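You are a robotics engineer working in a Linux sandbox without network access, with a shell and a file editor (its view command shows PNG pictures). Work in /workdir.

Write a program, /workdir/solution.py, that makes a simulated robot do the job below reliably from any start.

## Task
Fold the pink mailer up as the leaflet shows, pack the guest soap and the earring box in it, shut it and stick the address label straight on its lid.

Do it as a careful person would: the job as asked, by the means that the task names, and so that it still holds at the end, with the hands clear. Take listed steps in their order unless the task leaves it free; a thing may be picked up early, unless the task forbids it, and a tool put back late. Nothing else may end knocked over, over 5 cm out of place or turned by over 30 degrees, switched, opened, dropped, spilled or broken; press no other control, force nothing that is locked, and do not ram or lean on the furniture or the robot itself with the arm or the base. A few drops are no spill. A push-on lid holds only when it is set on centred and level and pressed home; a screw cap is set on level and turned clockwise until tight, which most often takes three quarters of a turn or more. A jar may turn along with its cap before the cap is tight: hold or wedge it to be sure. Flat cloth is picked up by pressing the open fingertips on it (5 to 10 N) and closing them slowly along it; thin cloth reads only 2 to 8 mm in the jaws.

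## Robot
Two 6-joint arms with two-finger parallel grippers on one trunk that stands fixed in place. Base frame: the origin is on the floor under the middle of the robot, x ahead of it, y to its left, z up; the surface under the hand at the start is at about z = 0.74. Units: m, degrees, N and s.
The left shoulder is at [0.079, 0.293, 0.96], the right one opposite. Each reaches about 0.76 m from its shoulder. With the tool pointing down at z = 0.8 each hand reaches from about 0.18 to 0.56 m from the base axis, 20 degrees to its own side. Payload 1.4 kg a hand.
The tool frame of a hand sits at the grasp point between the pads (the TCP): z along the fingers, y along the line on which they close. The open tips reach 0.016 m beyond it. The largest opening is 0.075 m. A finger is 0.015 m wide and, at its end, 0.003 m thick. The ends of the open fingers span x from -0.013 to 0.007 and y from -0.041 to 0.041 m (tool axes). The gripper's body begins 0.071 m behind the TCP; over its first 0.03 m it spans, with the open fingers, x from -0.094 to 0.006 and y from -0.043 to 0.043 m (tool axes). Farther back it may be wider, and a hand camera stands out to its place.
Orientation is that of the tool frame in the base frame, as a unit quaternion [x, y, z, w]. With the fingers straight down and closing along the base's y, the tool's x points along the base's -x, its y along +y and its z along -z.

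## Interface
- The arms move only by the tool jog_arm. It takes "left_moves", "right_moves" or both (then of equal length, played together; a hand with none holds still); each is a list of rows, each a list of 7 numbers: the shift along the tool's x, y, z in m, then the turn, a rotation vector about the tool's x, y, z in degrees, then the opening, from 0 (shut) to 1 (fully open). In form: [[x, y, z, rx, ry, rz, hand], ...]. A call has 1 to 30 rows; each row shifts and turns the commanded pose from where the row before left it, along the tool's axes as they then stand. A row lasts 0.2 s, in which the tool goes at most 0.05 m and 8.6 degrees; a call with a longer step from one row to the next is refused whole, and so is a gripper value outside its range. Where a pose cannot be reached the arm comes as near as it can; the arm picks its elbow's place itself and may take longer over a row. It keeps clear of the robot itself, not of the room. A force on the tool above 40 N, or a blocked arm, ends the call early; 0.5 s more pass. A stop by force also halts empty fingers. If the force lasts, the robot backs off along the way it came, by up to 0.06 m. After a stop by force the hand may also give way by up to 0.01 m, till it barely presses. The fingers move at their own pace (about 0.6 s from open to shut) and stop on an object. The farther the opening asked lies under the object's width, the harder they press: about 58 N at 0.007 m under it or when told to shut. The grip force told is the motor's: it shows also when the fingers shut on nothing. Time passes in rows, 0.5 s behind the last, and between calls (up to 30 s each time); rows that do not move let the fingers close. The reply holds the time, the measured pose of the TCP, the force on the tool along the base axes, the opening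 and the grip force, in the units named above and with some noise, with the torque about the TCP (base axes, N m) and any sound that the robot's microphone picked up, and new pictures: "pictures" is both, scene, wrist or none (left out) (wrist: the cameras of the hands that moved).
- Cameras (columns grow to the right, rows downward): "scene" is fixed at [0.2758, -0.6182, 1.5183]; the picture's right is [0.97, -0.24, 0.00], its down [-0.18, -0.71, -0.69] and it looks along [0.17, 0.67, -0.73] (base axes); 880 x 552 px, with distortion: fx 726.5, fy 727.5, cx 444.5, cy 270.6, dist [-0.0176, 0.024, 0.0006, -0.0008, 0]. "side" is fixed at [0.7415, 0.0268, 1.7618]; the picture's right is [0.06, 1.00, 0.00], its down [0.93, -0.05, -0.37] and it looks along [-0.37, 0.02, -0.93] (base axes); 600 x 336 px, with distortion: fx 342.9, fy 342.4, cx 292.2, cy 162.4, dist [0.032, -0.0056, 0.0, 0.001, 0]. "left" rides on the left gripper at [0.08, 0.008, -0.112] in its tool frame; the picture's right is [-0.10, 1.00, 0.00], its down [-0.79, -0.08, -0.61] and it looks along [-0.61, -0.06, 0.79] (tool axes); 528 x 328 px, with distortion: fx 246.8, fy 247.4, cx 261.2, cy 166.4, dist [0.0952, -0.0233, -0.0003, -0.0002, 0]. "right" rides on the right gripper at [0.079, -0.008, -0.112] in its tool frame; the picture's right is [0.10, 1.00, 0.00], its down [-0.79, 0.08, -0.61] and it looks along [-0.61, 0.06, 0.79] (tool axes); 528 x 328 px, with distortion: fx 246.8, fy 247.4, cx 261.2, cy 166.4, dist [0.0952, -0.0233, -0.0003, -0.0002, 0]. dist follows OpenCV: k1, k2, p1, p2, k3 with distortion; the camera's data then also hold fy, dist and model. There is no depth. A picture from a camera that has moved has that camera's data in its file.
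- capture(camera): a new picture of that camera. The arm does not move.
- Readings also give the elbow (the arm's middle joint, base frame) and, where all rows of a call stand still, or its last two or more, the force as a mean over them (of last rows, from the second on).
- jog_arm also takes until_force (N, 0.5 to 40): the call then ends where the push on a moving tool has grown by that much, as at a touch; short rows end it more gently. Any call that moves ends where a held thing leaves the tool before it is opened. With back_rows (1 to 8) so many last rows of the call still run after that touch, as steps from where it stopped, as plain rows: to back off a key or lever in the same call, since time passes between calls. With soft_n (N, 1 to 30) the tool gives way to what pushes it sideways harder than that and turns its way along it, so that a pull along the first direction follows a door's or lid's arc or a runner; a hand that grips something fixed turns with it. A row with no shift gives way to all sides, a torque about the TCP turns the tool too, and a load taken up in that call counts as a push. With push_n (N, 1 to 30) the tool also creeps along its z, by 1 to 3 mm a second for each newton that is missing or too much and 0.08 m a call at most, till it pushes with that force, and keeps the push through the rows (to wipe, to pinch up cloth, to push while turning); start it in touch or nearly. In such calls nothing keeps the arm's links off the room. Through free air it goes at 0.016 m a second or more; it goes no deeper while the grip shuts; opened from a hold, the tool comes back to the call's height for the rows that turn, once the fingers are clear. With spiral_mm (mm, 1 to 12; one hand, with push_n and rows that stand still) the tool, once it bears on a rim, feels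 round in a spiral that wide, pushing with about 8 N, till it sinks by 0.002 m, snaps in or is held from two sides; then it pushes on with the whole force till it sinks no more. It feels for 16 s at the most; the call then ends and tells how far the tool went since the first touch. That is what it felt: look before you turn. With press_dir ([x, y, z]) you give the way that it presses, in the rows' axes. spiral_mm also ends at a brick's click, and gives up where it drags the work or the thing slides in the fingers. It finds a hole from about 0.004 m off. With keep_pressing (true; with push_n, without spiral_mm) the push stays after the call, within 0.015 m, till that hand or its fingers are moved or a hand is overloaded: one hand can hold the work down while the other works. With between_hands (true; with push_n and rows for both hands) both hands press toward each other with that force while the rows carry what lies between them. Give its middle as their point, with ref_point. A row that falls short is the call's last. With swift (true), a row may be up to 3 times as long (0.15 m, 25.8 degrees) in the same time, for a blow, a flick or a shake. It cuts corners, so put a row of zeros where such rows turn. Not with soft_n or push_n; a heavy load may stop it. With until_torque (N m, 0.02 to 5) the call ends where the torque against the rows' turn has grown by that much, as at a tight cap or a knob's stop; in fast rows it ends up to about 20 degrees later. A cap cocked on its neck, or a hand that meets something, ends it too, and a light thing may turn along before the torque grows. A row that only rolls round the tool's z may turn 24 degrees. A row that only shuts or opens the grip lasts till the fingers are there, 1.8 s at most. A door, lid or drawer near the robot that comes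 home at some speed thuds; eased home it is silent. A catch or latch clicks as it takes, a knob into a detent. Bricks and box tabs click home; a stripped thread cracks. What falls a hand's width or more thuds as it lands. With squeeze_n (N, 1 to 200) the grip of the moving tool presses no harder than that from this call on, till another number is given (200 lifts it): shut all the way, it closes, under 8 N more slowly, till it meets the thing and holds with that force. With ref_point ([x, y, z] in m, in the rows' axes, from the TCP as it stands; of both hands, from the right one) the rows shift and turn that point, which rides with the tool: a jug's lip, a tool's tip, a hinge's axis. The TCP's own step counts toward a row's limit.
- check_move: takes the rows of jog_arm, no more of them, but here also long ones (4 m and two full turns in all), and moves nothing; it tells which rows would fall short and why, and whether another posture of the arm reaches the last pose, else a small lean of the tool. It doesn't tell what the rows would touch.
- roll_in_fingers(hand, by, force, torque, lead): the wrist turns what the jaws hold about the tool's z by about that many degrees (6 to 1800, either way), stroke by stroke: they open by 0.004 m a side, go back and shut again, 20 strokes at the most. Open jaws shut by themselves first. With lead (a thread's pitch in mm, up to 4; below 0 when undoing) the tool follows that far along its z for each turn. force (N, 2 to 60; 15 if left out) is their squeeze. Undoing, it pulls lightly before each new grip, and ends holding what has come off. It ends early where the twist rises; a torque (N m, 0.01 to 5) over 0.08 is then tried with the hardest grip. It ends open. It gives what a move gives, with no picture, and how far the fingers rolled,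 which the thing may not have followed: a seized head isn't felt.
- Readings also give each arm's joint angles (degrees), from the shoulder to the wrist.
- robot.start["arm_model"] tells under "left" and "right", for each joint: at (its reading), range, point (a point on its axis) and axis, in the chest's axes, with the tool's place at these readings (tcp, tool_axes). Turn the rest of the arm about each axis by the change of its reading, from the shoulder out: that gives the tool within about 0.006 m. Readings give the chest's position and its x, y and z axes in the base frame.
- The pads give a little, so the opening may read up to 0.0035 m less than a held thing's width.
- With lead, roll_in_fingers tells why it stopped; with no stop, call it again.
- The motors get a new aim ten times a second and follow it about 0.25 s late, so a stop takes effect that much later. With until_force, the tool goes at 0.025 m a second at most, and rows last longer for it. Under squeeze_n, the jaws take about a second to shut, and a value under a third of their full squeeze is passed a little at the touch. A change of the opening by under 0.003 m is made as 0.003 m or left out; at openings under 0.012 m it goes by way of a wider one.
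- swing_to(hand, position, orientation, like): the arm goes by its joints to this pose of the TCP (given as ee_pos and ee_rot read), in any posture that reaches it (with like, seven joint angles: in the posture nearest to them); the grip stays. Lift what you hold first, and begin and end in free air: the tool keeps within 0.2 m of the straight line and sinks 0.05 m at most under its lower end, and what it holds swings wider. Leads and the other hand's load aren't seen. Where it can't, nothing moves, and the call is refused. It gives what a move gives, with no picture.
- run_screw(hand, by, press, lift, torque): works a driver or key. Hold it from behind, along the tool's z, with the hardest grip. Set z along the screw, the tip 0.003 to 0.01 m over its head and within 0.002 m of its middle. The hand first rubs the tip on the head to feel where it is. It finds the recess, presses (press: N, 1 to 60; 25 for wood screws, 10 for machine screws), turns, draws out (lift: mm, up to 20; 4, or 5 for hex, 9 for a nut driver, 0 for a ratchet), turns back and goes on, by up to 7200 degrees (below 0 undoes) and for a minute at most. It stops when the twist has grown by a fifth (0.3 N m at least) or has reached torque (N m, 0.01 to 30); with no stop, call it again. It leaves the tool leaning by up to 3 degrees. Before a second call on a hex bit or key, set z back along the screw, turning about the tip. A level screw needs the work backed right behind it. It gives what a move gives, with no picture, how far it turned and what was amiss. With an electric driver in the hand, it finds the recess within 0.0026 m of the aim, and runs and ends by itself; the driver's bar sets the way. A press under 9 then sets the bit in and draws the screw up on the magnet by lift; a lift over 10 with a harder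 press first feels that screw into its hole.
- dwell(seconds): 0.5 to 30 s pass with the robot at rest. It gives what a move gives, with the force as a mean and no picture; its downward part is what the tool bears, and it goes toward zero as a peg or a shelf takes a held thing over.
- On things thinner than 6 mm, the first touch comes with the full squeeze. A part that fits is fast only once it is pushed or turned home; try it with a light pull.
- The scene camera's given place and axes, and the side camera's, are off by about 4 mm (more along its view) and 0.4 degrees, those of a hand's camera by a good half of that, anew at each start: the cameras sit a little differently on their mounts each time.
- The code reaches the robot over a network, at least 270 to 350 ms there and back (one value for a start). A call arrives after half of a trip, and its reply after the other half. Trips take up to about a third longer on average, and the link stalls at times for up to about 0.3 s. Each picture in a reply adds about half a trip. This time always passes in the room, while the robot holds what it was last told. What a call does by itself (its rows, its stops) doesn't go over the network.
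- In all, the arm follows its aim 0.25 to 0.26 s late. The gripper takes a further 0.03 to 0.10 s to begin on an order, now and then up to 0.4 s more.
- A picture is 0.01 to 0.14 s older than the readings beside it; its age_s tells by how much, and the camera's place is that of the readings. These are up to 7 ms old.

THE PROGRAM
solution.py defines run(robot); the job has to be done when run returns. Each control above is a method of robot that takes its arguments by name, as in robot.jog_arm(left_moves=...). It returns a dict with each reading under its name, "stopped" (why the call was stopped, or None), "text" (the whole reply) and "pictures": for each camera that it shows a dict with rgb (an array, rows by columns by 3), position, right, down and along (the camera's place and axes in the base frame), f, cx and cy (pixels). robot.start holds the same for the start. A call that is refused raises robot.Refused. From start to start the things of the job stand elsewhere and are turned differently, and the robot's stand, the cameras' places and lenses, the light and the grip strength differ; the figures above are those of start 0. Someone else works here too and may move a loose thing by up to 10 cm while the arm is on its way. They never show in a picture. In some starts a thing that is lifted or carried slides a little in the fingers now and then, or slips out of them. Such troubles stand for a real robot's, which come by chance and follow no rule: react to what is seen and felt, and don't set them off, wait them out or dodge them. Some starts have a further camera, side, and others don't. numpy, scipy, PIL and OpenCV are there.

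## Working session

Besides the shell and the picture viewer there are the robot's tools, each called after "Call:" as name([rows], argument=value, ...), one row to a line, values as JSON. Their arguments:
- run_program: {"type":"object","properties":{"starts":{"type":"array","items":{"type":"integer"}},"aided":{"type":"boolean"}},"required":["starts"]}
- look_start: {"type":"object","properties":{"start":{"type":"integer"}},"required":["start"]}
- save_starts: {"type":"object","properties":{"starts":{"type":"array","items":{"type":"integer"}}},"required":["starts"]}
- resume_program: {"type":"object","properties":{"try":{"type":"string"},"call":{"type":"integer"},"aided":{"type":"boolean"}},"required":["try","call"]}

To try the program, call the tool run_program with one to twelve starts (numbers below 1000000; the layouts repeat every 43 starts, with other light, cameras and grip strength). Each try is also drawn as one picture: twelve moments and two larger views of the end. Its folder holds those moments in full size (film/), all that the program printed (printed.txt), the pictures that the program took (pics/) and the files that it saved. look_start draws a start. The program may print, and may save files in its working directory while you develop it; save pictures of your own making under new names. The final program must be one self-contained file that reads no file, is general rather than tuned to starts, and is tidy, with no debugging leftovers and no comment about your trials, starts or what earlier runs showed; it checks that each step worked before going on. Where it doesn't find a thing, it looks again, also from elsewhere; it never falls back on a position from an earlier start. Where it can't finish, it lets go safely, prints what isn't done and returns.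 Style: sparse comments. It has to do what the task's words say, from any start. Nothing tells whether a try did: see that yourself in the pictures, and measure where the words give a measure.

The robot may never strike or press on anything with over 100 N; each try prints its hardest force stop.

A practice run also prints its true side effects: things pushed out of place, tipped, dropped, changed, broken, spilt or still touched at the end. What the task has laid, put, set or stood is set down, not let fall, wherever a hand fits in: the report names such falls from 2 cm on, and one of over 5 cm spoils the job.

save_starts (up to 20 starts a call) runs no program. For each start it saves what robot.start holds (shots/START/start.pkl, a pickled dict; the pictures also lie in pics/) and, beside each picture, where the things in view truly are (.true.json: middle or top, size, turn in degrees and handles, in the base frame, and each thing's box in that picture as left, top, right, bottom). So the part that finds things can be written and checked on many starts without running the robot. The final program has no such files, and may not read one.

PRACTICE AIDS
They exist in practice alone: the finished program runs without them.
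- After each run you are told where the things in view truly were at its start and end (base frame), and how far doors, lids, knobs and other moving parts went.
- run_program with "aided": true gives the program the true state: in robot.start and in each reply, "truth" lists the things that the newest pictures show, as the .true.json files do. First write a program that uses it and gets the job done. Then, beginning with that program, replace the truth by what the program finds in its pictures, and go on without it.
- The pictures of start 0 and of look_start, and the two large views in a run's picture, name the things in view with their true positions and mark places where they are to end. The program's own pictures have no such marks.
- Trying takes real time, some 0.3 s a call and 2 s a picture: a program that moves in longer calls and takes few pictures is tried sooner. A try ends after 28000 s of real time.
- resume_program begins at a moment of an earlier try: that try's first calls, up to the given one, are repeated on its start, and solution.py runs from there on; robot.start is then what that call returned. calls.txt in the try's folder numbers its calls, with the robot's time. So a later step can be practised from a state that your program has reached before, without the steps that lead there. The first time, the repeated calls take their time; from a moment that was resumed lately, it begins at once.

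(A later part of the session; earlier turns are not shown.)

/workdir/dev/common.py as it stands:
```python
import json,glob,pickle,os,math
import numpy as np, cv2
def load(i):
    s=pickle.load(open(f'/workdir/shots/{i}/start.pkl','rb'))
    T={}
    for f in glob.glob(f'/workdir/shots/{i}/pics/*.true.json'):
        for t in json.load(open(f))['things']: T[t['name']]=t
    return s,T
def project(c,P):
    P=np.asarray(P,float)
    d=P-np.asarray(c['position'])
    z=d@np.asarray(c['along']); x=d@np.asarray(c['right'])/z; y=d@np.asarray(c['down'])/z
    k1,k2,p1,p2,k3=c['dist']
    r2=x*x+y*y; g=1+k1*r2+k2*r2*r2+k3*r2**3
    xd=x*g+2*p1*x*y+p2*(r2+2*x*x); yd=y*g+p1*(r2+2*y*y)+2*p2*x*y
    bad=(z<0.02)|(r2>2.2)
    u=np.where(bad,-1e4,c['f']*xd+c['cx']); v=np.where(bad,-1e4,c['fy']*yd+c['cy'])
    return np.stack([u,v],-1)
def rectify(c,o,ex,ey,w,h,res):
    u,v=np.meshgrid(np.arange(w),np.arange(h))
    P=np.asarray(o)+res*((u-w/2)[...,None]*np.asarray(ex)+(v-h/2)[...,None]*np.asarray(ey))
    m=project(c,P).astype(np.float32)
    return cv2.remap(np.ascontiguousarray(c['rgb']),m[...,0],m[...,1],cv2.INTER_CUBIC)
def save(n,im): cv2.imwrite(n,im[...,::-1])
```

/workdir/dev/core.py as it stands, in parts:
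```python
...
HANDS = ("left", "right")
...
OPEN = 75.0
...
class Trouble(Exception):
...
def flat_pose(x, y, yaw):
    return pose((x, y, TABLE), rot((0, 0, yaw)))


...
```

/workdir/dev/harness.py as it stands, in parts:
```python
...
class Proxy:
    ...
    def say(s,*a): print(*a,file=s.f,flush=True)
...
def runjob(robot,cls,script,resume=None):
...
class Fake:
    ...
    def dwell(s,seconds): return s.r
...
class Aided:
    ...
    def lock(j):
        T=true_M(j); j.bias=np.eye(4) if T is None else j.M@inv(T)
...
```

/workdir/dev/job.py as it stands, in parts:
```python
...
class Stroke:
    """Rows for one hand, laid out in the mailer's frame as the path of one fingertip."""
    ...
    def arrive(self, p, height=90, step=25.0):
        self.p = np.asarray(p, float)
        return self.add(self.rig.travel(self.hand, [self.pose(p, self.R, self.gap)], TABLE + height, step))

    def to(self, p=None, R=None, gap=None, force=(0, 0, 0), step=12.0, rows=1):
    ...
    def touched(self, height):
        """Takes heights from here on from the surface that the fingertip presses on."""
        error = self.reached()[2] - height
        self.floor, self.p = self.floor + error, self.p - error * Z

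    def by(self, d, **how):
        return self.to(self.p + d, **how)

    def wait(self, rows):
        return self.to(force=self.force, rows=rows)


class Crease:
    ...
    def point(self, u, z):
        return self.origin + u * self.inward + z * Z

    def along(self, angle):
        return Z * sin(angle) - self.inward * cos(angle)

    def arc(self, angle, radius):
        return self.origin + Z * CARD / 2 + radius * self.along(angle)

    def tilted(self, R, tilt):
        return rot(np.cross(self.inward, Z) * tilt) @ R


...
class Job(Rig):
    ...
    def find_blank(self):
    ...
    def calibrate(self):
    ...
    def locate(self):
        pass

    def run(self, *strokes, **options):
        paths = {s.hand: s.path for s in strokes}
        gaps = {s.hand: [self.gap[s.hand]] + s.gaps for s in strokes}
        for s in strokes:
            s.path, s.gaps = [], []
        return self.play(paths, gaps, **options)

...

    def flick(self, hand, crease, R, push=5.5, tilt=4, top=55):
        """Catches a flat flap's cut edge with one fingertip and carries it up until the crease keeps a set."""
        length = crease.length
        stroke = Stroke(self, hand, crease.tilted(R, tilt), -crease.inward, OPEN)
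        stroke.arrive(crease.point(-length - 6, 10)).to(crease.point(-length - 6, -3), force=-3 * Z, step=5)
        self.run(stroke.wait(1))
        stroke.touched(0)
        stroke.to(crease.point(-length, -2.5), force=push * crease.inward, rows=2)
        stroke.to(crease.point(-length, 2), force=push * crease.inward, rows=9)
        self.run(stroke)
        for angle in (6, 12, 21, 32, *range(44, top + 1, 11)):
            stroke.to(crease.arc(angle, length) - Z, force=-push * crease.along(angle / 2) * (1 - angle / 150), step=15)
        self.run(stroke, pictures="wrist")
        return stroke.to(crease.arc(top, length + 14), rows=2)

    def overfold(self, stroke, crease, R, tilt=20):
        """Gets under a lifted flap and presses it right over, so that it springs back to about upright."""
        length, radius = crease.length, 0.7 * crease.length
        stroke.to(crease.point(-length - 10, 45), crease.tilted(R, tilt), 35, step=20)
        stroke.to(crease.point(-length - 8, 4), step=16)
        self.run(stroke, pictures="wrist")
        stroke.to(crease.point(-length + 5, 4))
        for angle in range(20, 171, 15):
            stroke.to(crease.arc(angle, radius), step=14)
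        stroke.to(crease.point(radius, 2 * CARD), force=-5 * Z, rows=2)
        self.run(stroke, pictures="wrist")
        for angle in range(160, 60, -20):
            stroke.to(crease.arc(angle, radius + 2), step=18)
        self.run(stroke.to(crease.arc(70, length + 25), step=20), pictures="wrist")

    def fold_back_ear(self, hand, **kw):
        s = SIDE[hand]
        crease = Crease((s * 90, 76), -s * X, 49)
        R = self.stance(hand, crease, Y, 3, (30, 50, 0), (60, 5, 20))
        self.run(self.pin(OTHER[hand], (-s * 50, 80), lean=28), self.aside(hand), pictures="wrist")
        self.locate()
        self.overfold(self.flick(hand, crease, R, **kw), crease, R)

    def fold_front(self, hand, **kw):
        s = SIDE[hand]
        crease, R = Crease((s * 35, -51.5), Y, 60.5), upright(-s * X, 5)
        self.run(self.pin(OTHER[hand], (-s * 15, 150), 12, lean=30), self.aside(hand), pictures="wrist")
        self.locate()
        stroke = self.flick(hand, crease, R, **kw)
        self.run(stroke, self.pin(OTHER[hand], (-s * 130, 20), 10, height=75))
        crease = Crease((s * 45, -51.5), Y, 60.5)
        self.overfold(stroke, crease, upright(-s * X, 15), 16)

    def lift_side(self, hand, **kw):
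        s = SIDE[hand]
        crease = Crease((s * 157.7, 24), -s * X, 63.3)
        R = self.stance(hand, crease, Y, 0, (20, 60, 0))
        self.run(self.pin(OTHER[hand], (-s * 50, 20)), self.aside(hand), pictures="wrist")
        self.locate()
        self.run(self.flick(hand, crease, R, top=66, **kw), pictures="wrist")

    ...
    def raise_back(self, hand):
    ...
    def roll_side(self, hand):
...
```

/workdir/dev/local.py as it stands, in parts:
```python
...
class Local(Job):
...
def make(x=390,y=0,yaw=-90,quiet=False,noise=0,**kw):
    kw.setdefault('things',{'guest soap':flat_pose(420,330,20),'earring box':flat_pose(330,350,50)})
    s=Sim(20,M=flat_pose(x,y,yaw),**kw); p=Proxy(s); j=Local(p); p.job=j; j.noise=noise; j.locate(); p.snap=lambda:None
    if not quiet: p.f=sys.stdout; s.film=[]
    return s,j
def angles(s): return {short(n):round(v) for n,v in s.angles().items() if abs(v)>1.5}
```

```bash
cd /workdir && cat dev/harness.py && cat solution.py && cat dev/sim.py && cat dev/local.py && cat dev/sheet.py dev/show.py dev/lo.sh dev/dry.py
```

```text
"dev only: logging proxy, offline stand-in, clearance model"
import sys,os,time,pickle,glob,traceback; sys.path.insert(0,'/workdir/dev')
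from core import *
import common
np.set_printoptions(suppress=True,precision=1,linewidth=220)
AB={'front wall':'front','back wall':'back','lid':'lid','tuck flap':'tuck'}
for h in HANDS:
    for a,b in (('front ear','front ear'),('back ear','back ear'),('lid wing','wing'),('outer wall','wall'),('wall top','top'),('inner wall','inner')): AB[f'{h} {a}']=f'{h} {b}'
short=lambda n:(''.join(w[0] for w in n.split()).upper()+('g' if 'wing' in n else '')) if ' ' in n else n[0].upper()
def startno():
    m=re.search(r'start(\d+)',os.getcwd()); return int(m.group(1)) if m else 20
def truth_of(r):
    A={};M=None;O={}
    for t in r.get('truth') or []:
        n=t['name']
        if n=='pink mailer': M=t
        elif n.startswith('pink mailer ') and 'now' in t: A[AB.get(n[12:],n[12:])]=t['now']
        else: O[n]=t
    return M,A,O
def capsules(arm,q,gap):
    T,P,ax=arm.chain(q); C=[]; g=gap/2
    t=lambda *p:at(T,p)
    for s in (1,-1):
        C+=[('tip',t(-1,s*(g+2),12),t(-8,s*(g+4),-12),4),('finger',t(-8,s*(g+5),-15),t(-15,s*(g+10),-62),13),('finger',t(-18,s*(g+4),-15),t(-62,s*(g+8),-66),10)]
        C+=[('body',t(-16,s*24,-93),t(-72,s*24,-93),24)]
    C+=[('cam',t(80,0,-112),t(88,0,-124),20),('stalk',t(0,0,-125),t(80,0,-122),8),('motor',t(-43,0,-115),P[5],33),('j5',P[5],P[4],36),('j4',P[4],P[3],38),('fore',P[3],P[2],36),('upper',P[2],P[1],40)]
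    return C
def segd(a,b,c,d):
    s=np.linspace(0,1,12)[:,None]; P=a+(b-a)*s; e=d-c; u=np.clip((P-c)@e/(e@e+1e-9),0,1); return np.linalg.norm(P-c-u[:,None]*e,axis=1).min()
def clearance(arms,q,gap):
    L,R=[capsules(arms[h],q[h],gap[h]) for h in HANDS]
    A,B=[np.array([[c[1],c[2]] for c in C]) for C in (L,R)]; ra,rb=[np.array([c[3] for c in C]) for C in (L,R)]
    P=A[:,None,:1]+(A[:,None,1:]-A[:,None,:1])*np.linspace(0,1,12)[:,None]; c=B[None,:,:1]; e=B[None,:,1:]-c
    u=np.clip(((P-c)*e).sum(-1,keepdims=True)/((e*e).sum(-1,keepdims=True)+1e-9),0,1); D=np.linalg.norm(P-c-u*e,axis=-1).min(-1)-ra[:,None]-rb
    i,k=np.unravel_index(D.argmin(),D.shape); best=(round(D[i,k]),L[i][0],R[k][0])
    for C in (L,R):
        for n,a,b,r in C[:-1]:
            for p in (a,b): best=min(best,(round(np.hypot(p[0]-80,max(abs(p[1])-150,0))-r) if p[0]>80 or abs(p[1])>150 else -1,n,'trunk'))
    return best
class Proxy:
    def __init__(s,robot,n0=0):
        s.rb=robot; s.start=robot.start; s.Refused=robot.Refused; s.n=n0; s.log=[]; s.f=open('log.txt','w'); s.job=None; s.t0=time.time(); s.M=None; s.A={}; s.last=robot.start; s.states={}
        s.log.append(dict(robot.start,n=n0,tag='start',M=None))
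    def say(s,*a): print(*a,file=s.f,flush=True)
    def __getattr__(s,name):
        def call(**k):
            s.snap()
            r=getattr(s.rb,name)(**k); s.n+=1; s.note(name,r,k); return r
        return call
    def snap(s):
        j=s.job
        if j is not None:
            try: s.states[s.n]=pickle.dumps({k:v for k,v in j.__dict__.items() if k not in('robot','reply')})
            except Exception as e: pass
    def note(s,name,r,k):
        st=[f for f in traceback.extract_stack() if not f.filename.endswith('harness.py') and f.name not in('play','move','<module>','run','<lambda>','view','_run_code','_run_module_code','run_path','_run_module_as_main')]
        tag=f'{st[-1].name}:{st[-1].lineno}' if st else ''
        if 'left_ee_pos' in r: s.last=r
        M,A,O=truth_of(r); s.A.update(A); j=s.job; out=[f"{s.n} {s.last['clock']:.0f}s {tag}"]; Mj=getattr(j,'M',None)
        if j is not None and Mj is not None and name!='capture':
            keep=j.reply; j.reply=s.last
            for h in HANDS:
                if h+'_moves' in k or name!='jog_arm':
                    out.append(f"{h[0]}{at(inv(Mj)@j.tool(h),TIP)} F{np.round(Mj[:3,:3].T@np.array(s.last[h+'_contact_force'])).astype(int)} w{j.width(h):.1f}")
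            j.reply=keep
        if M is not None and Mj is not None:
            d=inv(Mj)@flat_pose(1000*M['centre'][0],1000*M['centre'][1],M['yaw']); out.append(f"M({d[0,3]:.0f},{d[1,3]:.0f},{yaw_of(d):.0f}"+(f",t{M['tilt']})" if M['tilt'] else ')'))
        out.append(' '.join(f"{short(n)}={v:.0f}" for n,v in sorted(A.items()) if abs(v)>0.7))
        if r.get('stopped'): out.append('STOP '+r['stopped'][11:75])
        for key,v in r.items():
            if 'reach' in key or 'sound' in key or 'hits' in key or 'microphone' in key: out.append(f'!! {key[:22]}: {str(v)[:150]}')
        s.say(*out); s.log.append(dict({**s.last,'pictures':{}},**r,n=s.n,tag=tag,M=Mj,wall=time.time()-s.t0,kw=k,A=dict(s.A)))
    def close(s):
        s.snap(); s.say('wall',round(time.time()-s.t0)); pickle.dump(s.log,open('log.pkl','wb')); pickle.dump(s.states,open('states.pkl','wb'))
def runjob(robot,cls,script,resume=None):
    p=Proxy(robot,resume[1] if resume else 0)
    if resume:
        j=cls.__new__(cls); j.__dict__.update(pickle.loads(pickle.load(open(f'/workdir/runs/{resume[0]}/states.pkl','rb'))[resume[1]])); j.robot=p; j.reply=robot.start
        if 'left_ee_pos' not in j.reply: j.reply=p.last=[e for e in pickle.load(open(f'/workdir/runs/{resume[0]}/log.pkl','rb')) if e['n']==resume[1]][0]
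    else: j=cls(p)
    p.job=j
    if isinstance(robot,Fake): cls.sight=lambda *a,**k:None
    try: script(j)
    except Exception:
        p.say(traceback.format_exc()[-900:])
        if isinstance(robot,Fake): traceback.print_exc()
    p.close()
class Fake:
    "arms follow the rows exactly; reports reach and arm-arm clearance"
    class Refused(Exception): pass
    def __init__(s,start,resume=None):
        st,T=common.load(start); s.start=dict(st); s.pics=st['pictures']; rig=Rig(s); s.arms=rig.arms; s.T=dict(rig.aim); s.n=0
        if resume:
            s.start=dict([e for e in pickle.load(open(f'/workdir/runs/{resume[0]}/log.pkl','rb')) if e['n']==resume[1]][0]); s.n=resume[1]
            S=pickle.loads(pickle.load(open(f'/workdir/runs/{resume[0]}/states.pkl','rb'))[resume[1]]); s.T=dict(S['aim']); s.arms=S['arms']
        s.r={k:v for k,v in s.start.items() if k.startswith(HANDS) and 'reach' not in k}; s.r.update(clock=0,pictures={},stopped=None); s.trace=[]
    def jog_arm(s,**k):
        r=dict(s.r); s.n+=1; n=max(len(k.get(h+'_moves',[])) for h in HANDS); q={h:np.array(r[h+'_joint angles'])[Arm.JOINTS] for h in HANDS}; worst=(999,); assert 0<n<=30
        for i in range(n):
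            for h in HANDS:
                if h+'_moves' not in k: continue
                row=np.array(k[h+'_moves'][i]); assert np.linalg.norm(row[:3])<=0.05 and (np.linalg.norm(row[3:6])<=8.6),row
                s.T[h]=s.T[h]@nudge(row[:6]*[1000,1000,1000,1,1,1]); r[h+'_width']=row[6]*0.075
                try: q[h]=s.arms[h].joints_for(s.T[h],q[h],-0.3) if not s.arms[h].error.any() else s.arms[h].solve(s.T[h],q[h])
                except Unreachable: print('SHORT',s.n,i,h,q[h])
            gap={h:r[h+'_width']*1000 for h in HANDS}; worst=min(worst,clearance(s.arms,q,gap)+(i,)); s.trace.append((s.n,dict(q),gap))
        if worst[0]<60: print('call',s.n,'clearance',worst)
        for h in HANDS: r[h+'_joint angles']=np.insert(q[h],2,0); r[h+'_ee_pos']=s.T[h][:3,3]/1000; r[h+'_ee_rot']=Rotation.from_matrix(s.T[h][:3,:3]).as_quat()
        r['clock']+=0.2*n+0.9; s.r=r; return r
    def capture(s,camera): return {'pictures':{camera:s.pics.get(camera,s.pics['scene'])}}
    def dwell(s,seconds): return s.r
def true_M(j):
    M,_,_=truth_of(j.reply)
    return None if M is None else flat_pose(1000*M['centre'][0],1000*M['centre'][1],M['yaw'])
class Aided:
    "locate() from the truth, shifted as the calibration saw it"
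    def lock(j):
        T=true_M(j); j.bias=np.eye(4) if T is None else j.M@inv(T)
    def locate(j,*a,**k):
        if true_M(j) is not None: j.M=j.bias@true_M(j)
import sys; sys.path.insert(0,'/workdir/dev')
from harness import *
from job import *
RES=None
class J(Aided,Job): pass
def script(j):
    j.find_blank(); j.calibrate(); j.lock()
    A=lambda n:j.robot.A.get(n,0)
    def attempt(f,*a,**k):
        try: f(*a,**k)
        except Unreachable as e: j.robot.say('UNREACH',f.__name__,a)
    attempt(j.fold_back_ear,'left'); attempt(j.fold_back_ear,'right',tilt=3,push=5.5); attempt(j.fold_front,'left')
    if A('front')>55:
        j.angles['front']=A('front'); attempt(j.fold_front_ear,'left')
    attempt(j.lift_side,'left'); j.locate(); j.run(j.aside('left')); attempt(j.pinch_side,'right')
    if A('left back ear')>60: attempt(j.raise_back,'left')
def run(robot): runjob(robot,J,script,RES)
"dev only: rough local stand-in (own MuJoCo model) for trying motions quickly"
import sys; sys.path.insert(0,'/workdir/dev')
from core import *
import mujoco, common, copy
LONG={'front':'front wall','back':'back wall','lid':'lid','tuck':'tuck flap'}
for h in HANDS:
    for a,b in (('front ear','front ear'),('back ear','back ear'),('lid wing','wing'),('outer wall','wall'),('wall top','top'),('inner wall','inner')): LONG[f'{h} {b}']=f'{h} {a}'
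S=lambda v:' '.join(f'{x:.7g}' for x in np.ravel(v))
quat=lambda R:Rotation.from_matrix(R).as_quat()[[3,0,1,2]]
K=vec(270,400,300,17,14,9); PHI=vec(.05,.2,.1,.6,.6,.7)
def prism(shape,z0,z1): return np.array([(x,y,z) for x,y in shape for z in (z0,z1)])/1000
class Sim:
    class Refused(Exception): pass
    links=0
    def trace(s,names,calls):
        for n in names: print(n,' '.join(f'{np.degrees(q[s.hq[s.names.index(n)]]):.0f}' for c,t,q in s.frames if c in calls))
    clearance=staticmethod(lambda *a:(999,))
    def __init__(s,start=20,M=None,seed=0,err=0.0,keep=0.55,mu=1.3,mucard=0.35,tc=0.006,errors=None,things=None,angles=None,impratio=10,noslip=0,low=0,spin=0.01,pics=False):
        st,TR=common.load(start); s.rng=rng=np.random.default_rng(seed); s.st=st; s.keep=keep; s.pics=pics
        class R: start=st
        rig=Rig(R); s.arms=rig.arms; s.aim=dict(rig.aim); s.q={h:s.arms[h].solve(s.aim[h],rig.joints(h)) for h in HANDS}
        s.err=errors or {h:rng.normal(size=6)*err*vec(.4,.3,.3,1,1,1) for h in HANDS}
        t=TR['pink mailer']; M=flat_pose(1000*t['centre'][0],1000*t['centre'][1],t['yaw']) if M is None else M
        A=[];W=[];ACT=[]
        def mesh(n,V): A.append(f'<mesh name="{n}" vertex="{S(V)}"/>'); return f'type="mesh" mesh="{n}"'
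        def panel(name,origin):
            par,pt,ax,shape=PANELS[name]; o=np.zeros(2) if par is None else np.array(pt,float); sh=np.array(shape,float)
            area=cv2.contourArea(sh.astype(np.float32))*1e-6; n=name.replace(' ','_')
            if par is None: x=f'<body name="base" pos="{S(at(M,(0,0,1.5))/1000)}" quat="{S(quat(M[:3,:3]))}"><freejoint/>'
            else:
                d=(sh-o)@np.cross(Z,ax)[:2]; L=np.ptp(sh[abs(d)<.01]@ax[:2]); k=0.015*L/96
                x=f'<body name="{n}" pos="{S(np.r_[o-origin,0]/1000)}"><joint name="{n}" axis="{S(ax)}" range="{low} 172" stiffness="{k}" damping="{k*0.04}" armature="3e-6" solreflimit="0.004 1"/>'
            x+=f'<geom name="{n}" {mesh(n,prism(sh-o,-1.5,1.5))} mass="{area*0.45}" friction="{mucard}" rgba=".9 .6 .7 1" contype="1" conaffinity="7"/>'
            return x+''.join(panel(c,o) for c in PANELS if PANELS[c][0]==name)+'</body>'
        W.append(panel('base',np.zeros(2)))
        s.things=things or {n:flat_pose(1000*TR[n]['centre'][0],1000*TR[n]['centre'][1],TR[n]['yaw']) for n in ('guest soap','earring box')}
        for n,size,m,c in (('guest soap',(35,22.5,9),.06,'.9 .8 .3 1'),('earring box',(25,25,9),.02,'.2 .6 .6 1')):
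            T=s.things[n]; W.append(f'<body name="{n}" pos="{S(at(T,(0,0,9))/1000)}" quat="{S(quat(T[:3,:3]))}"><freejoint/><geom name="{n}" type="box" size="{S(vec(*size)/1000)}" mass="{m}" friction="0.5" rgba="{c}" contype="1" conaffinity="7"/></body>')
        for h in HANDS:
            arm=s.arms[h]; x='';last=np.zeros(3); P=arm.points
            for i in range(6):
                x+=f'<body gravcomp="1" pos="{S((P[i]-last)/1000)}"><joint name="{h}{i}" axis="{S(arm.axes[i])}" ref="{arm.home[i]}" armature="{(.2,.2,.1,.01,.005,.003)[i]}" damping="{K[i]*0.08}" frictionloss="{K[i]*np.radians(PHI[i])}" solreffriction="0.004 1" solimpfriction="0.99 0.999 0.001"/><inertial pos="0 0 0" mass="{(.5,1,1,.6,.4,.3)[i]}" diaginertia=".001 .001 .001"/>'; last=P[i]
                if 1<=i<5: x+=f'<geom name="{h} link{i}" type="capsule" fromto="0 0 0 {S((P[i+1]-P[i])/1000)}" size="0.036" class="arm" group="1"/>'
                ACT.append(f'<position joint="{h}{i}" kp="{K[i]}"/>')
            x+=f'<body name="{h}" gravcomp="1" pos="{S((arm.tool[:3,3]-last)/1000)}" quat="{S(quat(arm.tool[:3,:3]))}"><inertial pos="-.04 0 -.1" mass=".5" diaginertia=".001 .001 .001"/>'
            x+=f'<geom name="{h} palm" type="box" pos="-.044 0 -.086" size=".05 .043 .015" class="arm"/><geom name="{h} motor" type="cylinder" pos="-.043 0 -.134" size=".033 .033" class="arm"/><geom name="{h} cam" type="box" pos=".088 0 -.126" size=".014 .02 .012" class="arm"/><geom name="{h} stalk" type="capsule" fromto="0 0 -.125 .075 0 -.128" size=".007" class="arm"/>'
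            for k,sg in enumerate((1,-1)):
                x+=f'<body gravcomp="1"><joint name="{h}f{k}" type="slide" axis="0 {sg} 0" range="0 0.0375" armature="0.3" damping="100"/><inertial pos="0 0 -.03" mass=".05" diaginertia="1e-4 1e-4 1e-4"/>'
                for m,secs in enumerate((((16,-6,5.5,3),(11,-10,7,3.4),(0,-18,7,4.6),(-10,-24.5,7.5,6.4)),((-10,-24.5,7.5,6.4),(-71,-65,8,28)))):
                    V=[(xx,sg*y,z) for z,a,b,t in secs for xx in (a,b) for y in (0,t)]
                    x+=f'<geom name="{h} finger{k}{m}" {mesh(f"{h}{k}{m}",np.array(V)/1000)} class="arm"/>'
                x+='</body>'; ACT.append(f'<position joint="{h}f{k}" kp="16000" forcerange="-58 58"/>')
            W.append(x+'</body>'*7)
        EQ=''.join(f'<joint joint1="{h}f0" joint2="{h}f1" solref="0.004 1"/>' for h in HANDS)
        xml=f'''<mujoco><option timestep="0.001" integrator="implicitfast" cone="elliptic" impratio="{impratio}" noslip_iterations="{noslip}"><flag multiccd="enable"/></option>
<default><geom solref="{tc} 1" solimp="0.95 0.99 0.001"/><default class="arm"><geom contype="2" conaffinity="0" condim="4" friction="{mu} {spin}" rgba=".25 .25 .28 1" mass="0"/></default></default>
<asset>{''.join(A)}</asset><worldbody><geom name="table" type="plane" pos="0 0 .74" size="2 2 1" friction="0.35" contype="4" conaffinity="3" rgba=".8 .65 .4 1"/>{''.join(W)}</worldbody><equality>{EQ}</equality><actuator>{''.join(ACT)}</actuator></mujoco>'''
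        s.m=m=mujoco.MjModel.from_xml_string(xml); s.d=d=mujoco.MjData(m)
        s.names=[n for n in PANELS if n!='base']; s.hq=np.array([m.joint(n.replace(' ','_')).qposadr[0] for n in s.names]); s.hj=np.array([m.joint(n.replace(' ','_')).id for n in s.names]); s.rest=np.zeros(len(s.names))
        s.jq={h:np.array([m.joint(f'{h}{i}').qposadr[0] for i in range(6)]) for h in HANDS}; s.fq={h:m.joint(h+'f0').qposadr[0] for h in HANDS}
        s.lag={h:[] for h in HANDS}; s.gap={h:75. for h in HANDS}; s.gaim=dict(s.gap); s.squeeze={h:58 for h in HANDS}; s.latched=set(); s.sounds=[]; s.frames=[]; s.film=None; s.hits={}; s.peak=0
        for h in HANDS: d.qpos[s.jq[h]]=np.radians(s.q[h]+s.err[h]); d.qpos[s.fq[h]:s.fq[h]+2]=.0375
        for n,a in (angles or {}).items(): i=s.names.index(n); s.rest[i]=a; d.qpos[s.hq[i]]=np.radians(a)
        s.advance(0.3,s.q,s.q); s.start={**st,**s.reply()}; s.start['pictures']={}
    def advance(s,dur,q0,q1):
        m,d=s.m,s.d; n=int(round(dur/0.01))
        for i in range(n):
            for k,h in enumerate(HANDS):
                s.lag[h].append(q0[h]+(q1[h]-q0[h])*(i+1)/n); s.lag[h]=s.lag[h][-12:]; d.ctrl[8*k:8*k+6]=np.radians(s.lag[h][0]+s.err[h]); s.gap[h]+=np.clip(s.gaim[h]-s.gap[h],-1.25,1.25); d.ctrl[8*k+6:8*k+8]=(s.gap[h]-(3 if s.gaim[h]==0 else 0))/2000
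            m.qpos_spring[s.hq]=np.radians(s.rest); mujoco.mj_step(m,d,10); a=np.degrees(d.qpos[s.hq])
            free=np.array([n.split()[0] not in s.latched or n.split()[-1] not in('wall','top','inner') for n in s.names]) if s.latched else True
            s.rest=np.where(free,np.minimum(np.maximum(s.rest,np.where(a>9,s.keep*(a-9),-99)),a+9),s.rest)
            if i%5==0:
                for h in HANDS:
                    I=[s.names.index(f'{h} {x}') for x in('wall','top','inner')]
                    if h not in s.latched and a[I[0]]>80 and a[I].sum()>255:
                        x=at(panel_poses(dict(zip(s.names,a)))[h+' inner'],(SIDE[h]*221,0,1.5))
                        if abs(x[0])>85 and x[2]<6: s.latched.add(h); s.rest[I]=90; m.jnt_stiffness[s.hj[I]]*=60; m.dof_damping[m.jnt_dofadr[s.hj[I]]]*=10; s.sounds.append('click')
                for c in d.contact[:d.ncon] if s.film is not None else ():
                    a,b=sorted((m.geom(c.geom1).name,m.geom(c.geom2).name),key=lambda n:' ' not in n or not n.startswith(HANDS))
                    if a.startswith(HANDS) and ' ' in a: s.hits[(a.rstrip('01') if 'link' in a else a[:-1] if 'finger' in a else a,b)]=1
        if s.film is not None: s.frames.append((len(s.film),d.time,d.qpos.copy()))
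    def force(s,h):
        m,d=s.m,s.d; F=np.zeros(3); f=np.zeros(6)
        for i,c in enumerate(d.contact[:d.ncon]):
            for g,sg in ((c.geom1,-1),(c.geom2,1)):
                if m.geom(g).name.startswith(h+' '): mujoco.mj_contactForce(m,d,i,f); F+=sg*c.frame.reshape(3,3).T@f[:3]
        return F
    def body(s,n): b=s.d.body(n); return pose(b.xpos*1000,b.xmat.reshape(3,3))
    def mailer(s): return s.body('base')@pose((0,0,-1.5))
    def angles(s): return dict(zip(s.names,np.degrees(s.d.qpos[s.hq])))
    def reply(s,stopped=None):
        r=dict(clock=s.d.time,stopped=stopped,pictures={},text='')
        for h in HANDS:
            q=np.degrees(s.d.qpos[s.jq[h]])-s.err[h]; T=s.arms[h].forward(q)
            r.update({h+'_ee_pos':T[:3,3]/1000,h+'_ee_rot':Rotation.from_matrix(T[:3,:3]).as_quat(),h+'_joint angles':np.insert(q,2,0),h+'_contact_force':s.force(h),h+'_moment':np.zeros(3),h+'_width':2*s.d.qpos[s.fq[h]]})
        info=lambda n,T:dict(name=n,centre=T[:3,3]/1000,yaw=yaw_of(T),tilt=int(np.degrees(np.arccos(min(1,T[2,2])))))
        r['truth']=[info('pink mailer',s.body('base'))]+[info(n,s.body(n)) for n in s.things]+[dict(name='pink mailer '+LONG[n],now=a) for n,a in s.angles().items()]
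        if s.sounds: r['sound']=' '.join(s.sounds); s.sounds=[]
        if s.hits: r['hits']=' '.join(sorted(f"{a[0]}.{a.split()[1].replace('finger','f')}>{''.join(w[0] for w in b.split('_')).upper() if '_' in b else b[:5]}" for a,b in s.hits)); s.hits={}
        return r
    def jog_arm(s,left_moves=None,right_moves=None,pictures='none',squeeze_n=None):
        rows={h:v for h,v in zip(HANDS,(left_moves,right_moves)) if v}; n=len(next(iter(rows.values()))); assert 0<n<=30
        if s.film is not None: s.film.append(n)
        for h in rows:
            if squeeze_n: k=8*HANDS.index(h); s.m.actuator_forcerange[k+6:k+8]=vec(-1,1)*min(squeeze_n,58)
        s.advance(0.2,s.q,s.q); short=None; near=(999,)
        for i in range(n):
            q=dict(s.q)
            for h,v in rows.items():
                row=np.array(v[i]); assert np.linalg.norm(row[:3])<=0.05 and np.linalg.norm(row[3:6])<=8.6,row
                s.aim[h]=s.aim[h]@nudge(row[:6]*[1000,1000,1000,1,1,1]); s.gaim[h]=row[6]*75
                try: q[h]=s.arms[h].joints_for(s.aim[h],q[h],-0.3)
                except Unreachable: short=f'{h} row {i+1}'
            s.advance(0.2,s.q,q); s.q=q; near=min(near,s.clearance(s.arms,q,s.gap)+(i,)); s.peak=max(s.peak,*(np.linalg.norm(s.force(h)) for h in rows))
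        s.advance(0.45,s.q,s.q); r=s.reply(); s.advance(0.2,s.q,s.q)
        if short: r['out of reach']=short
        if s.peak>38: r['hits']=r.get('hits','')+f' FORCE {s.peak:.0f}'
        if near[0]<32: r['hits']=r.get('hits','')+f' NEAR {near}'
        s.peak=0
        return r
    def dwell(s,seconds): s.advance(seconds,s.q,s.q); return s.reply()
    def save(s): return copy.deepcopy({k:getattr(s,k) for k in('aim','q','rest','gap','gaim','latched')}),s.d.qpos.copy(),s.m.jnt_stiffness.copy(),s.m.dof_damping.copy()
    def load(s,x): s.lag={h:[] for h in HANDS}; s.__dict__.update(copy.deepcopy(x[0])); s.d.qpos[:]=x[1]; s.d.qvel[:]=0; s.m.jnt_stiffness[:]=x[2]; s.m.dof_damping[:]=x[3]; s.advance(0.05,s.q,s.q)
    def rays(s,eye,V):
        n=len(V); g=np.zeros(n,np.int32); t=np.zeros(n); N=np.zeros(3*n)
        mujoco.mj_multiRay(s.m,s.d,eye/1000,V.ravel(),np.array([1,s.links,0,0,0,0],np.uint8),1,-1,g,t,N,n,10.); N=N.reshape(-1,3)
        return g,t,s.m.geom_rgba[g,:3]*(0.62+0.38*N@unit((-.3,.45,.8)))[:,None]*(g>=0)[:,None]
    def shot(s,M,target,frm,span=260,w=300,hh=225,dist=900):
        eye=at(M,np.array(target)+dist*unit(frm)); z=unit(at(M,target)-eye); x=unit(np.cross(z,Z)); y=np.cross(z,x)
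        u,v=np.meshgrid(np.arange(w)-w/2,np.arange(hh)-hh/2); V=z+(u[...,None]*x+v[...,None]*y)*span/w/dist
        g,t,c=s.rays(eye,V.reshape(-1,3)); im=(c.reshape(hh,w,3)*255).astype(np.uint8); g=g.reshape(hh,w)
        im[:-1,:-1][(g[:-1,:-1]!=g[1:,:-1])|(g[:-1,:-1]!=g[:-1,1:])]//=2
        return im
    def sheet(s,M,calls,target,frm,count=15,span=260,name='out/a.png'):
        F=[f for f in s.frames if f[0] in calls]; F=[F[i] for i in sorted(set(np.linspace(0,len(F)-1,count).round().astype(int)))]; keep=s.d.qpos.copy(); ims=[]
        for c,t,q in F:
            s.d.qpos[:]=q; mujoco.mj_kinematics(s.m,s.d); im=s.shot(M,target,frm,span); cv2.putText(im,f'{c} {t:.1f}',(4,14),0,.45,(255,255,0),1); ims.append(im)
        s.d.qpos[:]=keep; mujoco.mj_forward(s.m,s.d); W=5 if len(ims)>12 else 4; ims+=[ims[0]*0]*(-len(ims)%W)
        common.save('/workdir/'+name,np.vstack([np.hstack(ims[i:i+W]) for i in range(0,len(ims),W)]))
"run job scripts in the stand-in; perception is replaced by the truth plus noise"
import sys; sys.path.insert(0,'/workdir/dev')
from harness import *
from sim import Sim
from job import *
os.makedirs('/tmp/dry',exist_ok=True); os.chdir('/tmp/dry')
Sim.clearance=staticmethod(clearance)
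class Local(Job):
    noise=0
    def locate(j,*a,**k):
        s=j.robot.rb; M=s.mailer(); n=s.rng.normal(size=3)*j.noise*[1,1,.4]; j.M=flat_pose(M[0,3]+n[0],M[1,3]+n[1],yaw_of(M)+n[2])
def make(x=390,y=0,yaw=-90,quiet=False,noise=0,**kw):
    kw.setdefault('things',{'guest soap':flat_pose(420,330,20),'earring box':flat_pose(330,350,50)})
    s=Sim(20,M=flat_pose(x,y,yaw),**kw); p=Proxy(s); j=Local(p); p.job=j; j.noise=noise; j.locate(); p.snap=lambda:None
    if not quiet: p.f=sys.stdout; s.film=[]
    return s,j
def angles(s): return {short(n):round(v) for n,v in s.angles().items() if abs(v)>1.5}
import sys,glob,pickle; sys.path.insert(0,'/workdir/dev')
from common import *
# sheet.py run cams [calls]
run=sorted(glob.glob(f'/workdir/runs/{sys.argv[1]}*'))[0]; L=pickle.load(open(run+'/log.pkl','rb'))
cams=[{'s':'scene','l':'left','r':'right','d':'side'}[c] for c in sys.argv[2]]
sel=eval(sys.argv[3]) if len(sys.argv)>3 else None
ims=[]
for r in L:
    if sel is not None and r['n'] not in sel: continue
    for c in cams:
        if c not in r.get('pictures',{}): continue
        p=r['pictures'][c]; im=p['rgb']
        if c in('scene','side'):
            u,v=project(p,r['M'][:3,3]+[0,0,0.05]).astype(int); d=np.linalg.norm(p['position']-r['M'][:3,3]); w=int(0.22*p['f']/d); hh=int(w*328/528)
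            im=cv2.copyMakeBorder(im,400,400,400,400,0)[v+400-hh:v+400+hh,u+400-w:u+400+w]
        im=cv2.resize(im,(440,273),interpolation=cv2.INTER_AREA if im.shape[1]>440 else cv2.INTER_CUBIC)
        cv2.putText(im,f"{r['n']} {c[0]} {r['tag']}",(5,16),0,0.5,(255,255,0),1); ims.append(im)
W=3 if len(cams)==3 or len(ims)<7 else 4
ims+=[ims[0]*0]*(-len(ims)%W)
save('/workdir/out/a.png',np.vstack([np.hstack(ims[i:i+W]) for i in range(0,len(ims),W)]))
"show.py RUN [regex]: log lines with only the angles that changed"
import sys,glob,re
for d in sorted(glob.glob(f'/workdir/runs/{sys.argv[1]}*')):
    print('==',d.split('/')[-1]); last={}
    for l in open(d+'/log.txt'):
        l=l.rstrip(); now=dict(re.findall(r' ([A-Za-z]{1,3})=(-?\d+)',l))
        if re.match(r'\d+ \d+s',l):
            ch=' '.join(f'{k}={now.get(k,0)}' for k in sorted({*now,*last}) if abs(int(now.get(k,0))-int(last.get(k,0)))>1)
            l=re.sub(r' [A-Za-z]{1,3}=-?\d+','',l); l=re.sub(r'(-?\d+\.\d?)(?=[ \]])',lambda m:str(round(float(m.group(1)))),l); l=re.sub(r'\[ +','[',re.sub(' +',' ',l))+' '+ch
            if len(sys.argv)<3 or re.search(sys.argv[2],l) or 'STOP' in l or '!!' in l: print(l[:230]); last={**{k:last.get(k,0) for k in last},**{k:now.get(k,0) for k in {*now,*last} if f'{k}=' in ch}}
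        else: print(l[:230])
python3 $1 > /tmp/o.txt 2>&1; cp /tmp/o.txt /workdir/runs/zz/log.txt; python3 /workdir/dev/show.py zz "${2:-.}" | sed -E 's/([lr])\.f[01]>/\1>/g; s/([lr]>[A-Za-z]+) (([lr]>[A-Za-z]+ )*)\1 /\1 \2/g; s/([lr]>[A-Za-z]+) (([lr]>[A-Za-z]+ )*)\1 /\1 \2/g; s/!! hits://'
import sys,os; sys.path.insert(0,'/workdir/dev'); sys.path.insert(0,'/workdir')
os.makedirs('/tmp/dry',exist_ok=True); os.chdir('/tmp/dry')
import solution, harness
f=harness.Fake(int(sys.argv[1]) if len(sys.argv)>1 else 20,getattr(solution,'RES',None)); solution.run(f); print('calls',f.n,'sim time',round(f.r['clock']))
```

View /workdir/start0/pics/000_scene.png

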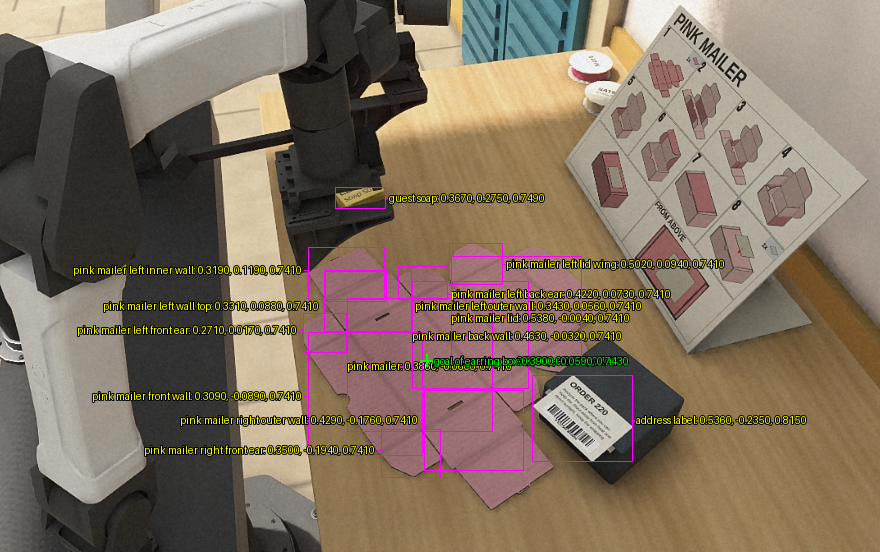

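View /workdir/out/leaf.png

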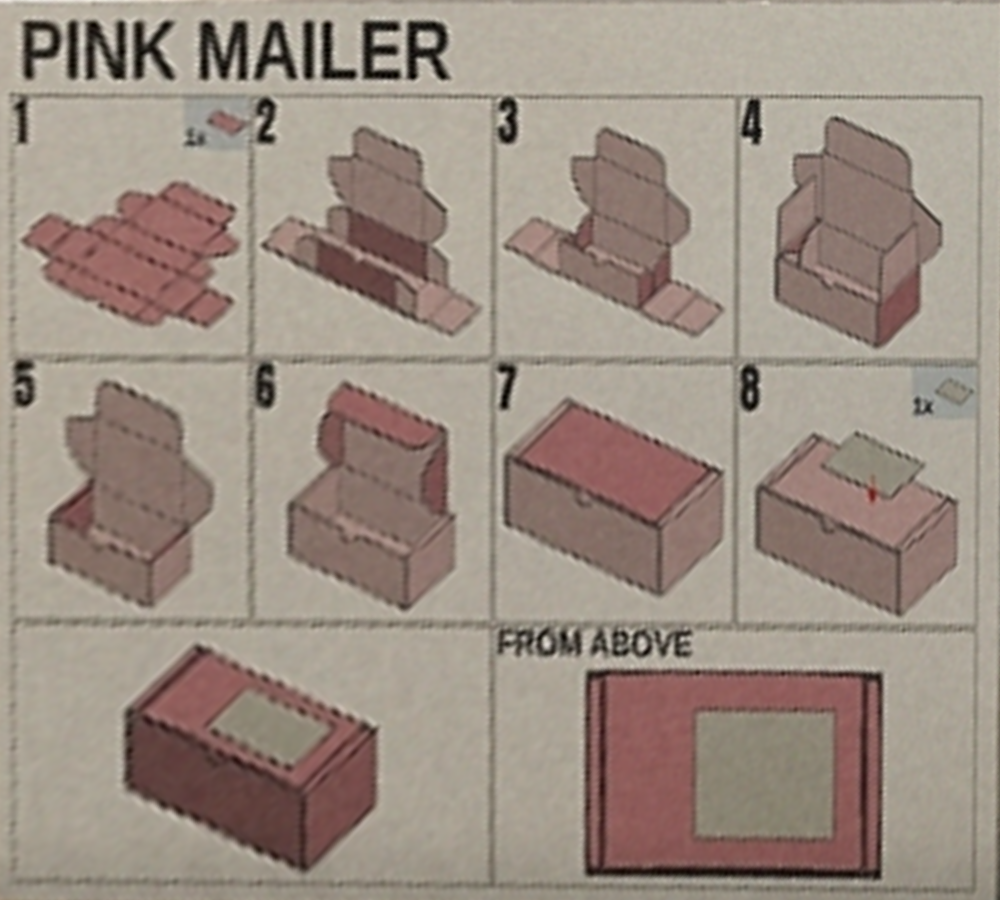

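```bash
cd /workdir && python3 - <<'E'
import re
s=open('dev/job.py').read()
old=s[s.index('    def flick(self'):s.index('    def overfold(')]
new='''    def flick(self, hand, crease, R, name, top=55, tilt=4):
        """Catches a flat flap's cut edge with one fingertip and carries it up until the crease keeps a set."""
        length = crease.length
        for push in (5.5, 7, 4.5, 8.5):
            stroke = Stroke(self, hand, crease.tilted(R, tilt), -crease.inward, OPEN)
            stroke.arrive(crease.point(-length - 6, 10), 70).to(crease.point(-length - 6, -3), force=-3 * Z, step=5)
            self.run(stroke.wait(1))
            stroke.touched(0)
            stroke.to(crease.point(-length, -2.5), force=push * crease.inward, rows=2)
            stroke.to(crease.point(-length, 2), force=push * crease.inward, rows=9)
            self.run(stroke)
            for angle in (6, 12, 21, 32, *range(44, top + 1, 11)):
                stroke.to(crease.arc(angle, length) - Z, force=-push * crease.along(angle / 2) * (1 - angle / 150), step=15)
            self.run(stroke, pictures="wrist")
            if self.lifted(name):
                return stroke.to(crease.arc(top, length + 14), rows=2)
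            self.run(stroke.by(Z * 30, step=30))
            self.locate()
        raise Trouble(f"the {name} does not lift")

'''
s=s.replace(old,new)
s=s.replace('self.flick(hand, crease, R, **kw), crease, R)','self.flick(hand, crease, R, hand + " back ear"), crease, R)')
s=s.replace('stroke = self.flick(hand, crease, R, **kw)','stroke = self.flick(hand, crease, R, "front")')
s=s.replace('self.flick(hand, crease, R, top=66, **kw)','self.flick(hand, crease, R, hand + " inner", top=66)')
s=s.replace(', **kw):','):')
open('dev/job.py','w').write(s)
s=open('dev/harness.py').read()
s+='''    def lifted(j,name):
        A=j.robot.A; return sum(A.get(n,0) for n in ([name] if 'inner' not in name else [name[:-5]+x for x in('inner','top','wall')]))>22
'''
open('dev/harness.py','w').write(s)
s=open('dev/local.py').read()
s=s.replace('class Local(Job):','class Local(Job):\n    lifted=Aided.lifted')
open('dev/local.py','w').write(s)
E
cat > dev/first.py <<'E'
from core import *
def first_half(j):
    A=lambda n:j.robot.A.get(n,0)
    def attempt(f,*a,**k):
        try: f(*a,**k); return True
        except Trouble as e: j.robot.say('TROUBLE',f.__name__,a,e)
    attempt(j.bring,flat_pose(400,0,-90))
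    if not attempt(j.fold_front,'left'): attempt(j.fold_front,'right')
    j.angles['front']=A('front')
    attempt(j.fold_back_ear,'left'); attempt(j.fold_back_ear,'right')
    if A('front')>55:
        for h in HANDS: attempt(j.fold_front_ear,h)
    for h in HANDS[::-1]: attempt(j.lift_side,h)
    if min(A('left back ear'),A('right back ear'))>60:
        j.raise_back('right'); j.locate(); j.roll_side('left'); j.robot.dwell(seconds=1)
E
cat > /tmp/t.py <<'E'
import sys; sys.path.insert(0,'/workdir/dev')
from local import *
from first import *
s,j=make(438,45,-86,impratio=5)
first_half(j)
E
time sh dev/lo.sh /tmp/t.py | cut -c1-170 | tail -75
```

```text
== zz
1 5s slide:294 l[-86 1 5 ] F[-1 -1 8] w-2 r[86 -5 5 ] F[1 -1 8] w-2 M(0,0,0)  l>base r>base 
2 8s slide:302 l[-41 -29 33] F[0 0 0] w-2 r[125 -49 34] F[0 0 0] w-2 M(39,-35,-3)  l>base r>base 
3 11s bring:315 l[-204 -34 140] F[0 0 0] w75 r[204 -34 140] F[0 0 0] w75 M(-4,6,1) 
4 15s fold_front:211 l[-204 -32 142] F[0 0 0] w75 r[13 148 6] F[0 0 12] w-2 M(0,-0,-0)  r>lid 
5 18s flick:171 l[-32 -83 3] F[0 0 11] w75 M(-0,-0,0)  l>table r>lid 
6 22s flick:175 l[-33 -72 4] F[0 -3 0] w75 M(-1,2,-0)  l>front l>table r>lid 
7 24s flick:178 l[-32 -46 54] F[0 -2 3] w75 M(-1,3,-1)  l>front r>lid F=55
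8 28s fold_front:214 l[-32 -53 65] F[0 0 0] w75 r[124 16 5] F[0 0 9] w-2 M(-0,1,-1)  l>front r>RW r>lid F=22
9 30s overfold:190 l[-39 -106 11] F[0 0 0] w35 M(-0,1,-1)  l>front r>RW F=16
10 35s overfold:195 l[-39 8 18] F[-1 -3 14] w35 M(-1,6,-2)  l>front r>RW F=166 LFE=-2 RFE=-2 RT=2
11 37s overfold:198 l[-36 -63 88] F[0 0 0] w35 M(-1,7,-3)  l>front r>RW F=86 LFE=0 RFE=0
12 41s fold_back_ear:204 l[-208 -32 140] F[0 0 0] w75 r[48 79 6] F[0 0 9] w-2 M(-0,6,-3)  r>RW r>back RT=0
13 45s flick:171 l[-107 76 3] F[0 0 8] w75 M(-0,0,-0)  l>table r>back 
14 48s flick:175 l[-100 77 4] F[-4 0 0] w75 M(1,0,-0)  l>LBE l>table r>back 
15 50s flick:178 l[-77 79 46] F[-1 0 2] w75 M(2,0,-0)  l>LBE r>back NEAR (30, 'finger', 'body', 5) LBE=57
16 53s overfold:190 l[-132 77 12] F[0 0 0] w35 M(2,0,-0)  l>LBE r>back LBE=25
17 57s overfold:195 l[-40 76 13] F[0 0 4] w35 M(2,0,-0)  l>LBE r>back LBE=173
18 60s overfold:198 l[-99 79 75 ] F[0 0 0] w35 M(2,0,-0)  l>LBE r>back LBE=90
19 65s fold_back_ear:204 l[-48 78 6] F[0 0 9] w-2 r[205 -27 140] F[0 0 0] w75 M(2,-3,-1)  l>back r>back 
20 68s flick:171 r[107 76 3] F[0 0 8] w75 M(0,0,-0)  l>back r>table 
21 72s flick:175 r[100 77 4] F[4 0 0] w75 M(-1,0,0)  l>back r>RBE r>table 
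22 74s flick:178 r[77 78 46] F[2 -1 2] w75 M(-2,0,0)  l>back r>RBE RBE=57
23 76s overfold:190 r[132 77 12] F[0 0 0] w35 M(-2,0,0)  l>back r>RBE RBE=25
24 81s overfold:195 r[40 75 13 ] F[0 0 4] w35 M(-2,0,0)  l>back r>RBE RBE=173
25 83s overfold:198 r[99 80 75] F[0 0 0] w35 M(-2,0,0)  l>back r>RBE RBE=90
26 88s fold_front_ear:228 l[-202 -45 140] F[0 0 0] w75 r[67 11 6] F[0 0 9] w-2 M(-2,-3,1)  l>back r>base 
27 95s fold_front_ear:238 l[-56 -50 30] F[-1 1 1] w5 M(0,0,0)  l>LFE l>front r>base F=90 LFE=176
28 98s fold_front_ear:241 l[-111 -47 83 ] F[0 0 0] w49 M(0,0,0)  l>LFE l>front r>base F=87 LFE=92
29 101s fold_front_ear:228 l[-67 12 6] F[0 0 9] w-2 r[205 -26 140] F[0 0 0] w75 M(1,-2,0)  l>base l>LFE r>base 
30 107s fold_front_ear:238 r[56 -50 30] F[1 1 1] w5 M(-1,0,0)  l>base l>LFE r>front r>RFE F=90 RFE=176
31 110s fold_front_ear:241 r[111 -47 83] F[0 0 0] w49 M(-1,0,0)  l>base l>LFE r>front r>RFE F=87 RFE=92
32 114s lift_side:222 l[-45 17 6] F[0 0 8] w-2 r[205 -27 142] F[0 0 0] w75 M(-1,-1,0)  l>base 
33 118s flick:171 r[188 23 3] F[0 0 8] w75 M(-0,0,0)  l>base r>table 
34 121s flick:175 r[182 23 4] F[4 0 0] w75 M(-1,0,0)  l>base r>RI r>table 
35 123s flick:178 r[163 23 60] F[1 1 1] w75 M(-5,1,0)  l>base r>RI RI=7 RT=8 RW=21
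36 125s lift_side:224 r[149 25 73] F[0 0 0] w75 M(-5,1,0)  l>base r>RI RI=20 RW=0
37 130s lift_side:222 l[-203 -40 140] F[0 0 0] w75 r[48 18 6] F[0 0 9] w-2 M(-5,0,0)  l>base r>base 
38 133s flick:171 l[-188 23 3] F[0 0 8] w75 M(-0,0,-0)  l>table r>base 
39 137s flick:175 l[-182 24 3] F[-4 0 0] w75 M(1,0,-0)  l>LI l>table r>base 
40 139s flick:178 l[-145 24 60] F[-1 1 2] w75 M(4,1,-0)  l>LI r>base LI=44 LT=20
41 141s lift_side:224 l[-149 25 73] F[0 0 0] w75 M(4,1,-0)  l>LI r>base LI=24 LT=8
42 144s raise_back:254 l[-206 -44 140] F[0 0 0] w75 r[205 -29 140] F[0 0 0] w75 M(4,0,-0)  r>base 
43 147s swing_back_wall:247 l[-89 84 35] F[0 0 0] w2 M(1,-1,-1)  l>LBE 
44 150s swing_back_wall:250 l[-88 54 48 ] F[0 0 0] w2 M(2,-2,0)  l>LBE B=38
45 153s raise_back:260 r[89 52 49] F[1 0 0] w2 M(-1,-4,0)  l>LBE r>RBE B=32
46 156s raise_back:261 l[-86 21 84] F[0 0 0] w40 M(-3,-8,-0)  l>LBE r>RBE B=27
47 159s raise_back:264 l[-206 -41 140] F[0 0 0] w75 r[89 25 39] F[1 0 2] w2 M(-1,-5,1)  r>RBE B=68
48 162s roll_side:271 l[-236 -8 9 ] F[0 0 0] w-2 M(-0,-2,1)  r>RBE B=72
49 167s roll_side:275 l[-79 -10 56] F[0 0 0] w54 M(1,-3,1)  l>LW l>LI r>RBE LI=50 LT=44 LW=83
50 170s roll_side:278 l[-80 -5 33] F[0 0 1] w27 M(2,-2,0)  l>LW l>LI r>RBE B=70 LI=101 LT=51 LW=89
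51 172s roll_side:279 l[-89 -5 31] F[-1 1 2] w7 M(1,-2,-0)  l>LT l>LW l>LI r>RBE LFE=90 LI=135 LT=44
52 174s roll_side:280 l[-89 -6 88] F[0 0 0] w27 M(-1,-2,-1)  l>LI l>LT l>LW r>RBE LFE=92 LI=72 LT=29 LW=40
53 176s first_half:15 l[-89 -6 88] F[0 0 0] w27 r[90 25 36] F[-2 0 1] w2 M(-1,-2,-1)  r>RBE B=68
real	0m40.150s
user	0m39.643s
sys	0m0.126s
```

```bash
cd /workdir && cat > solution.py <<'E'
import sys; sys.path.insert(0,'/workdir/dev')
from harness import *
from job import *
from first import *
RES=None
class J(Aided,Job): pass
def script(j):
    j.find_blank(); j.calibrate(); j.lock()
    first_half(j)
def run(robot): runjob(robot,J,script,RES)
E
```

```text
(no output)
```

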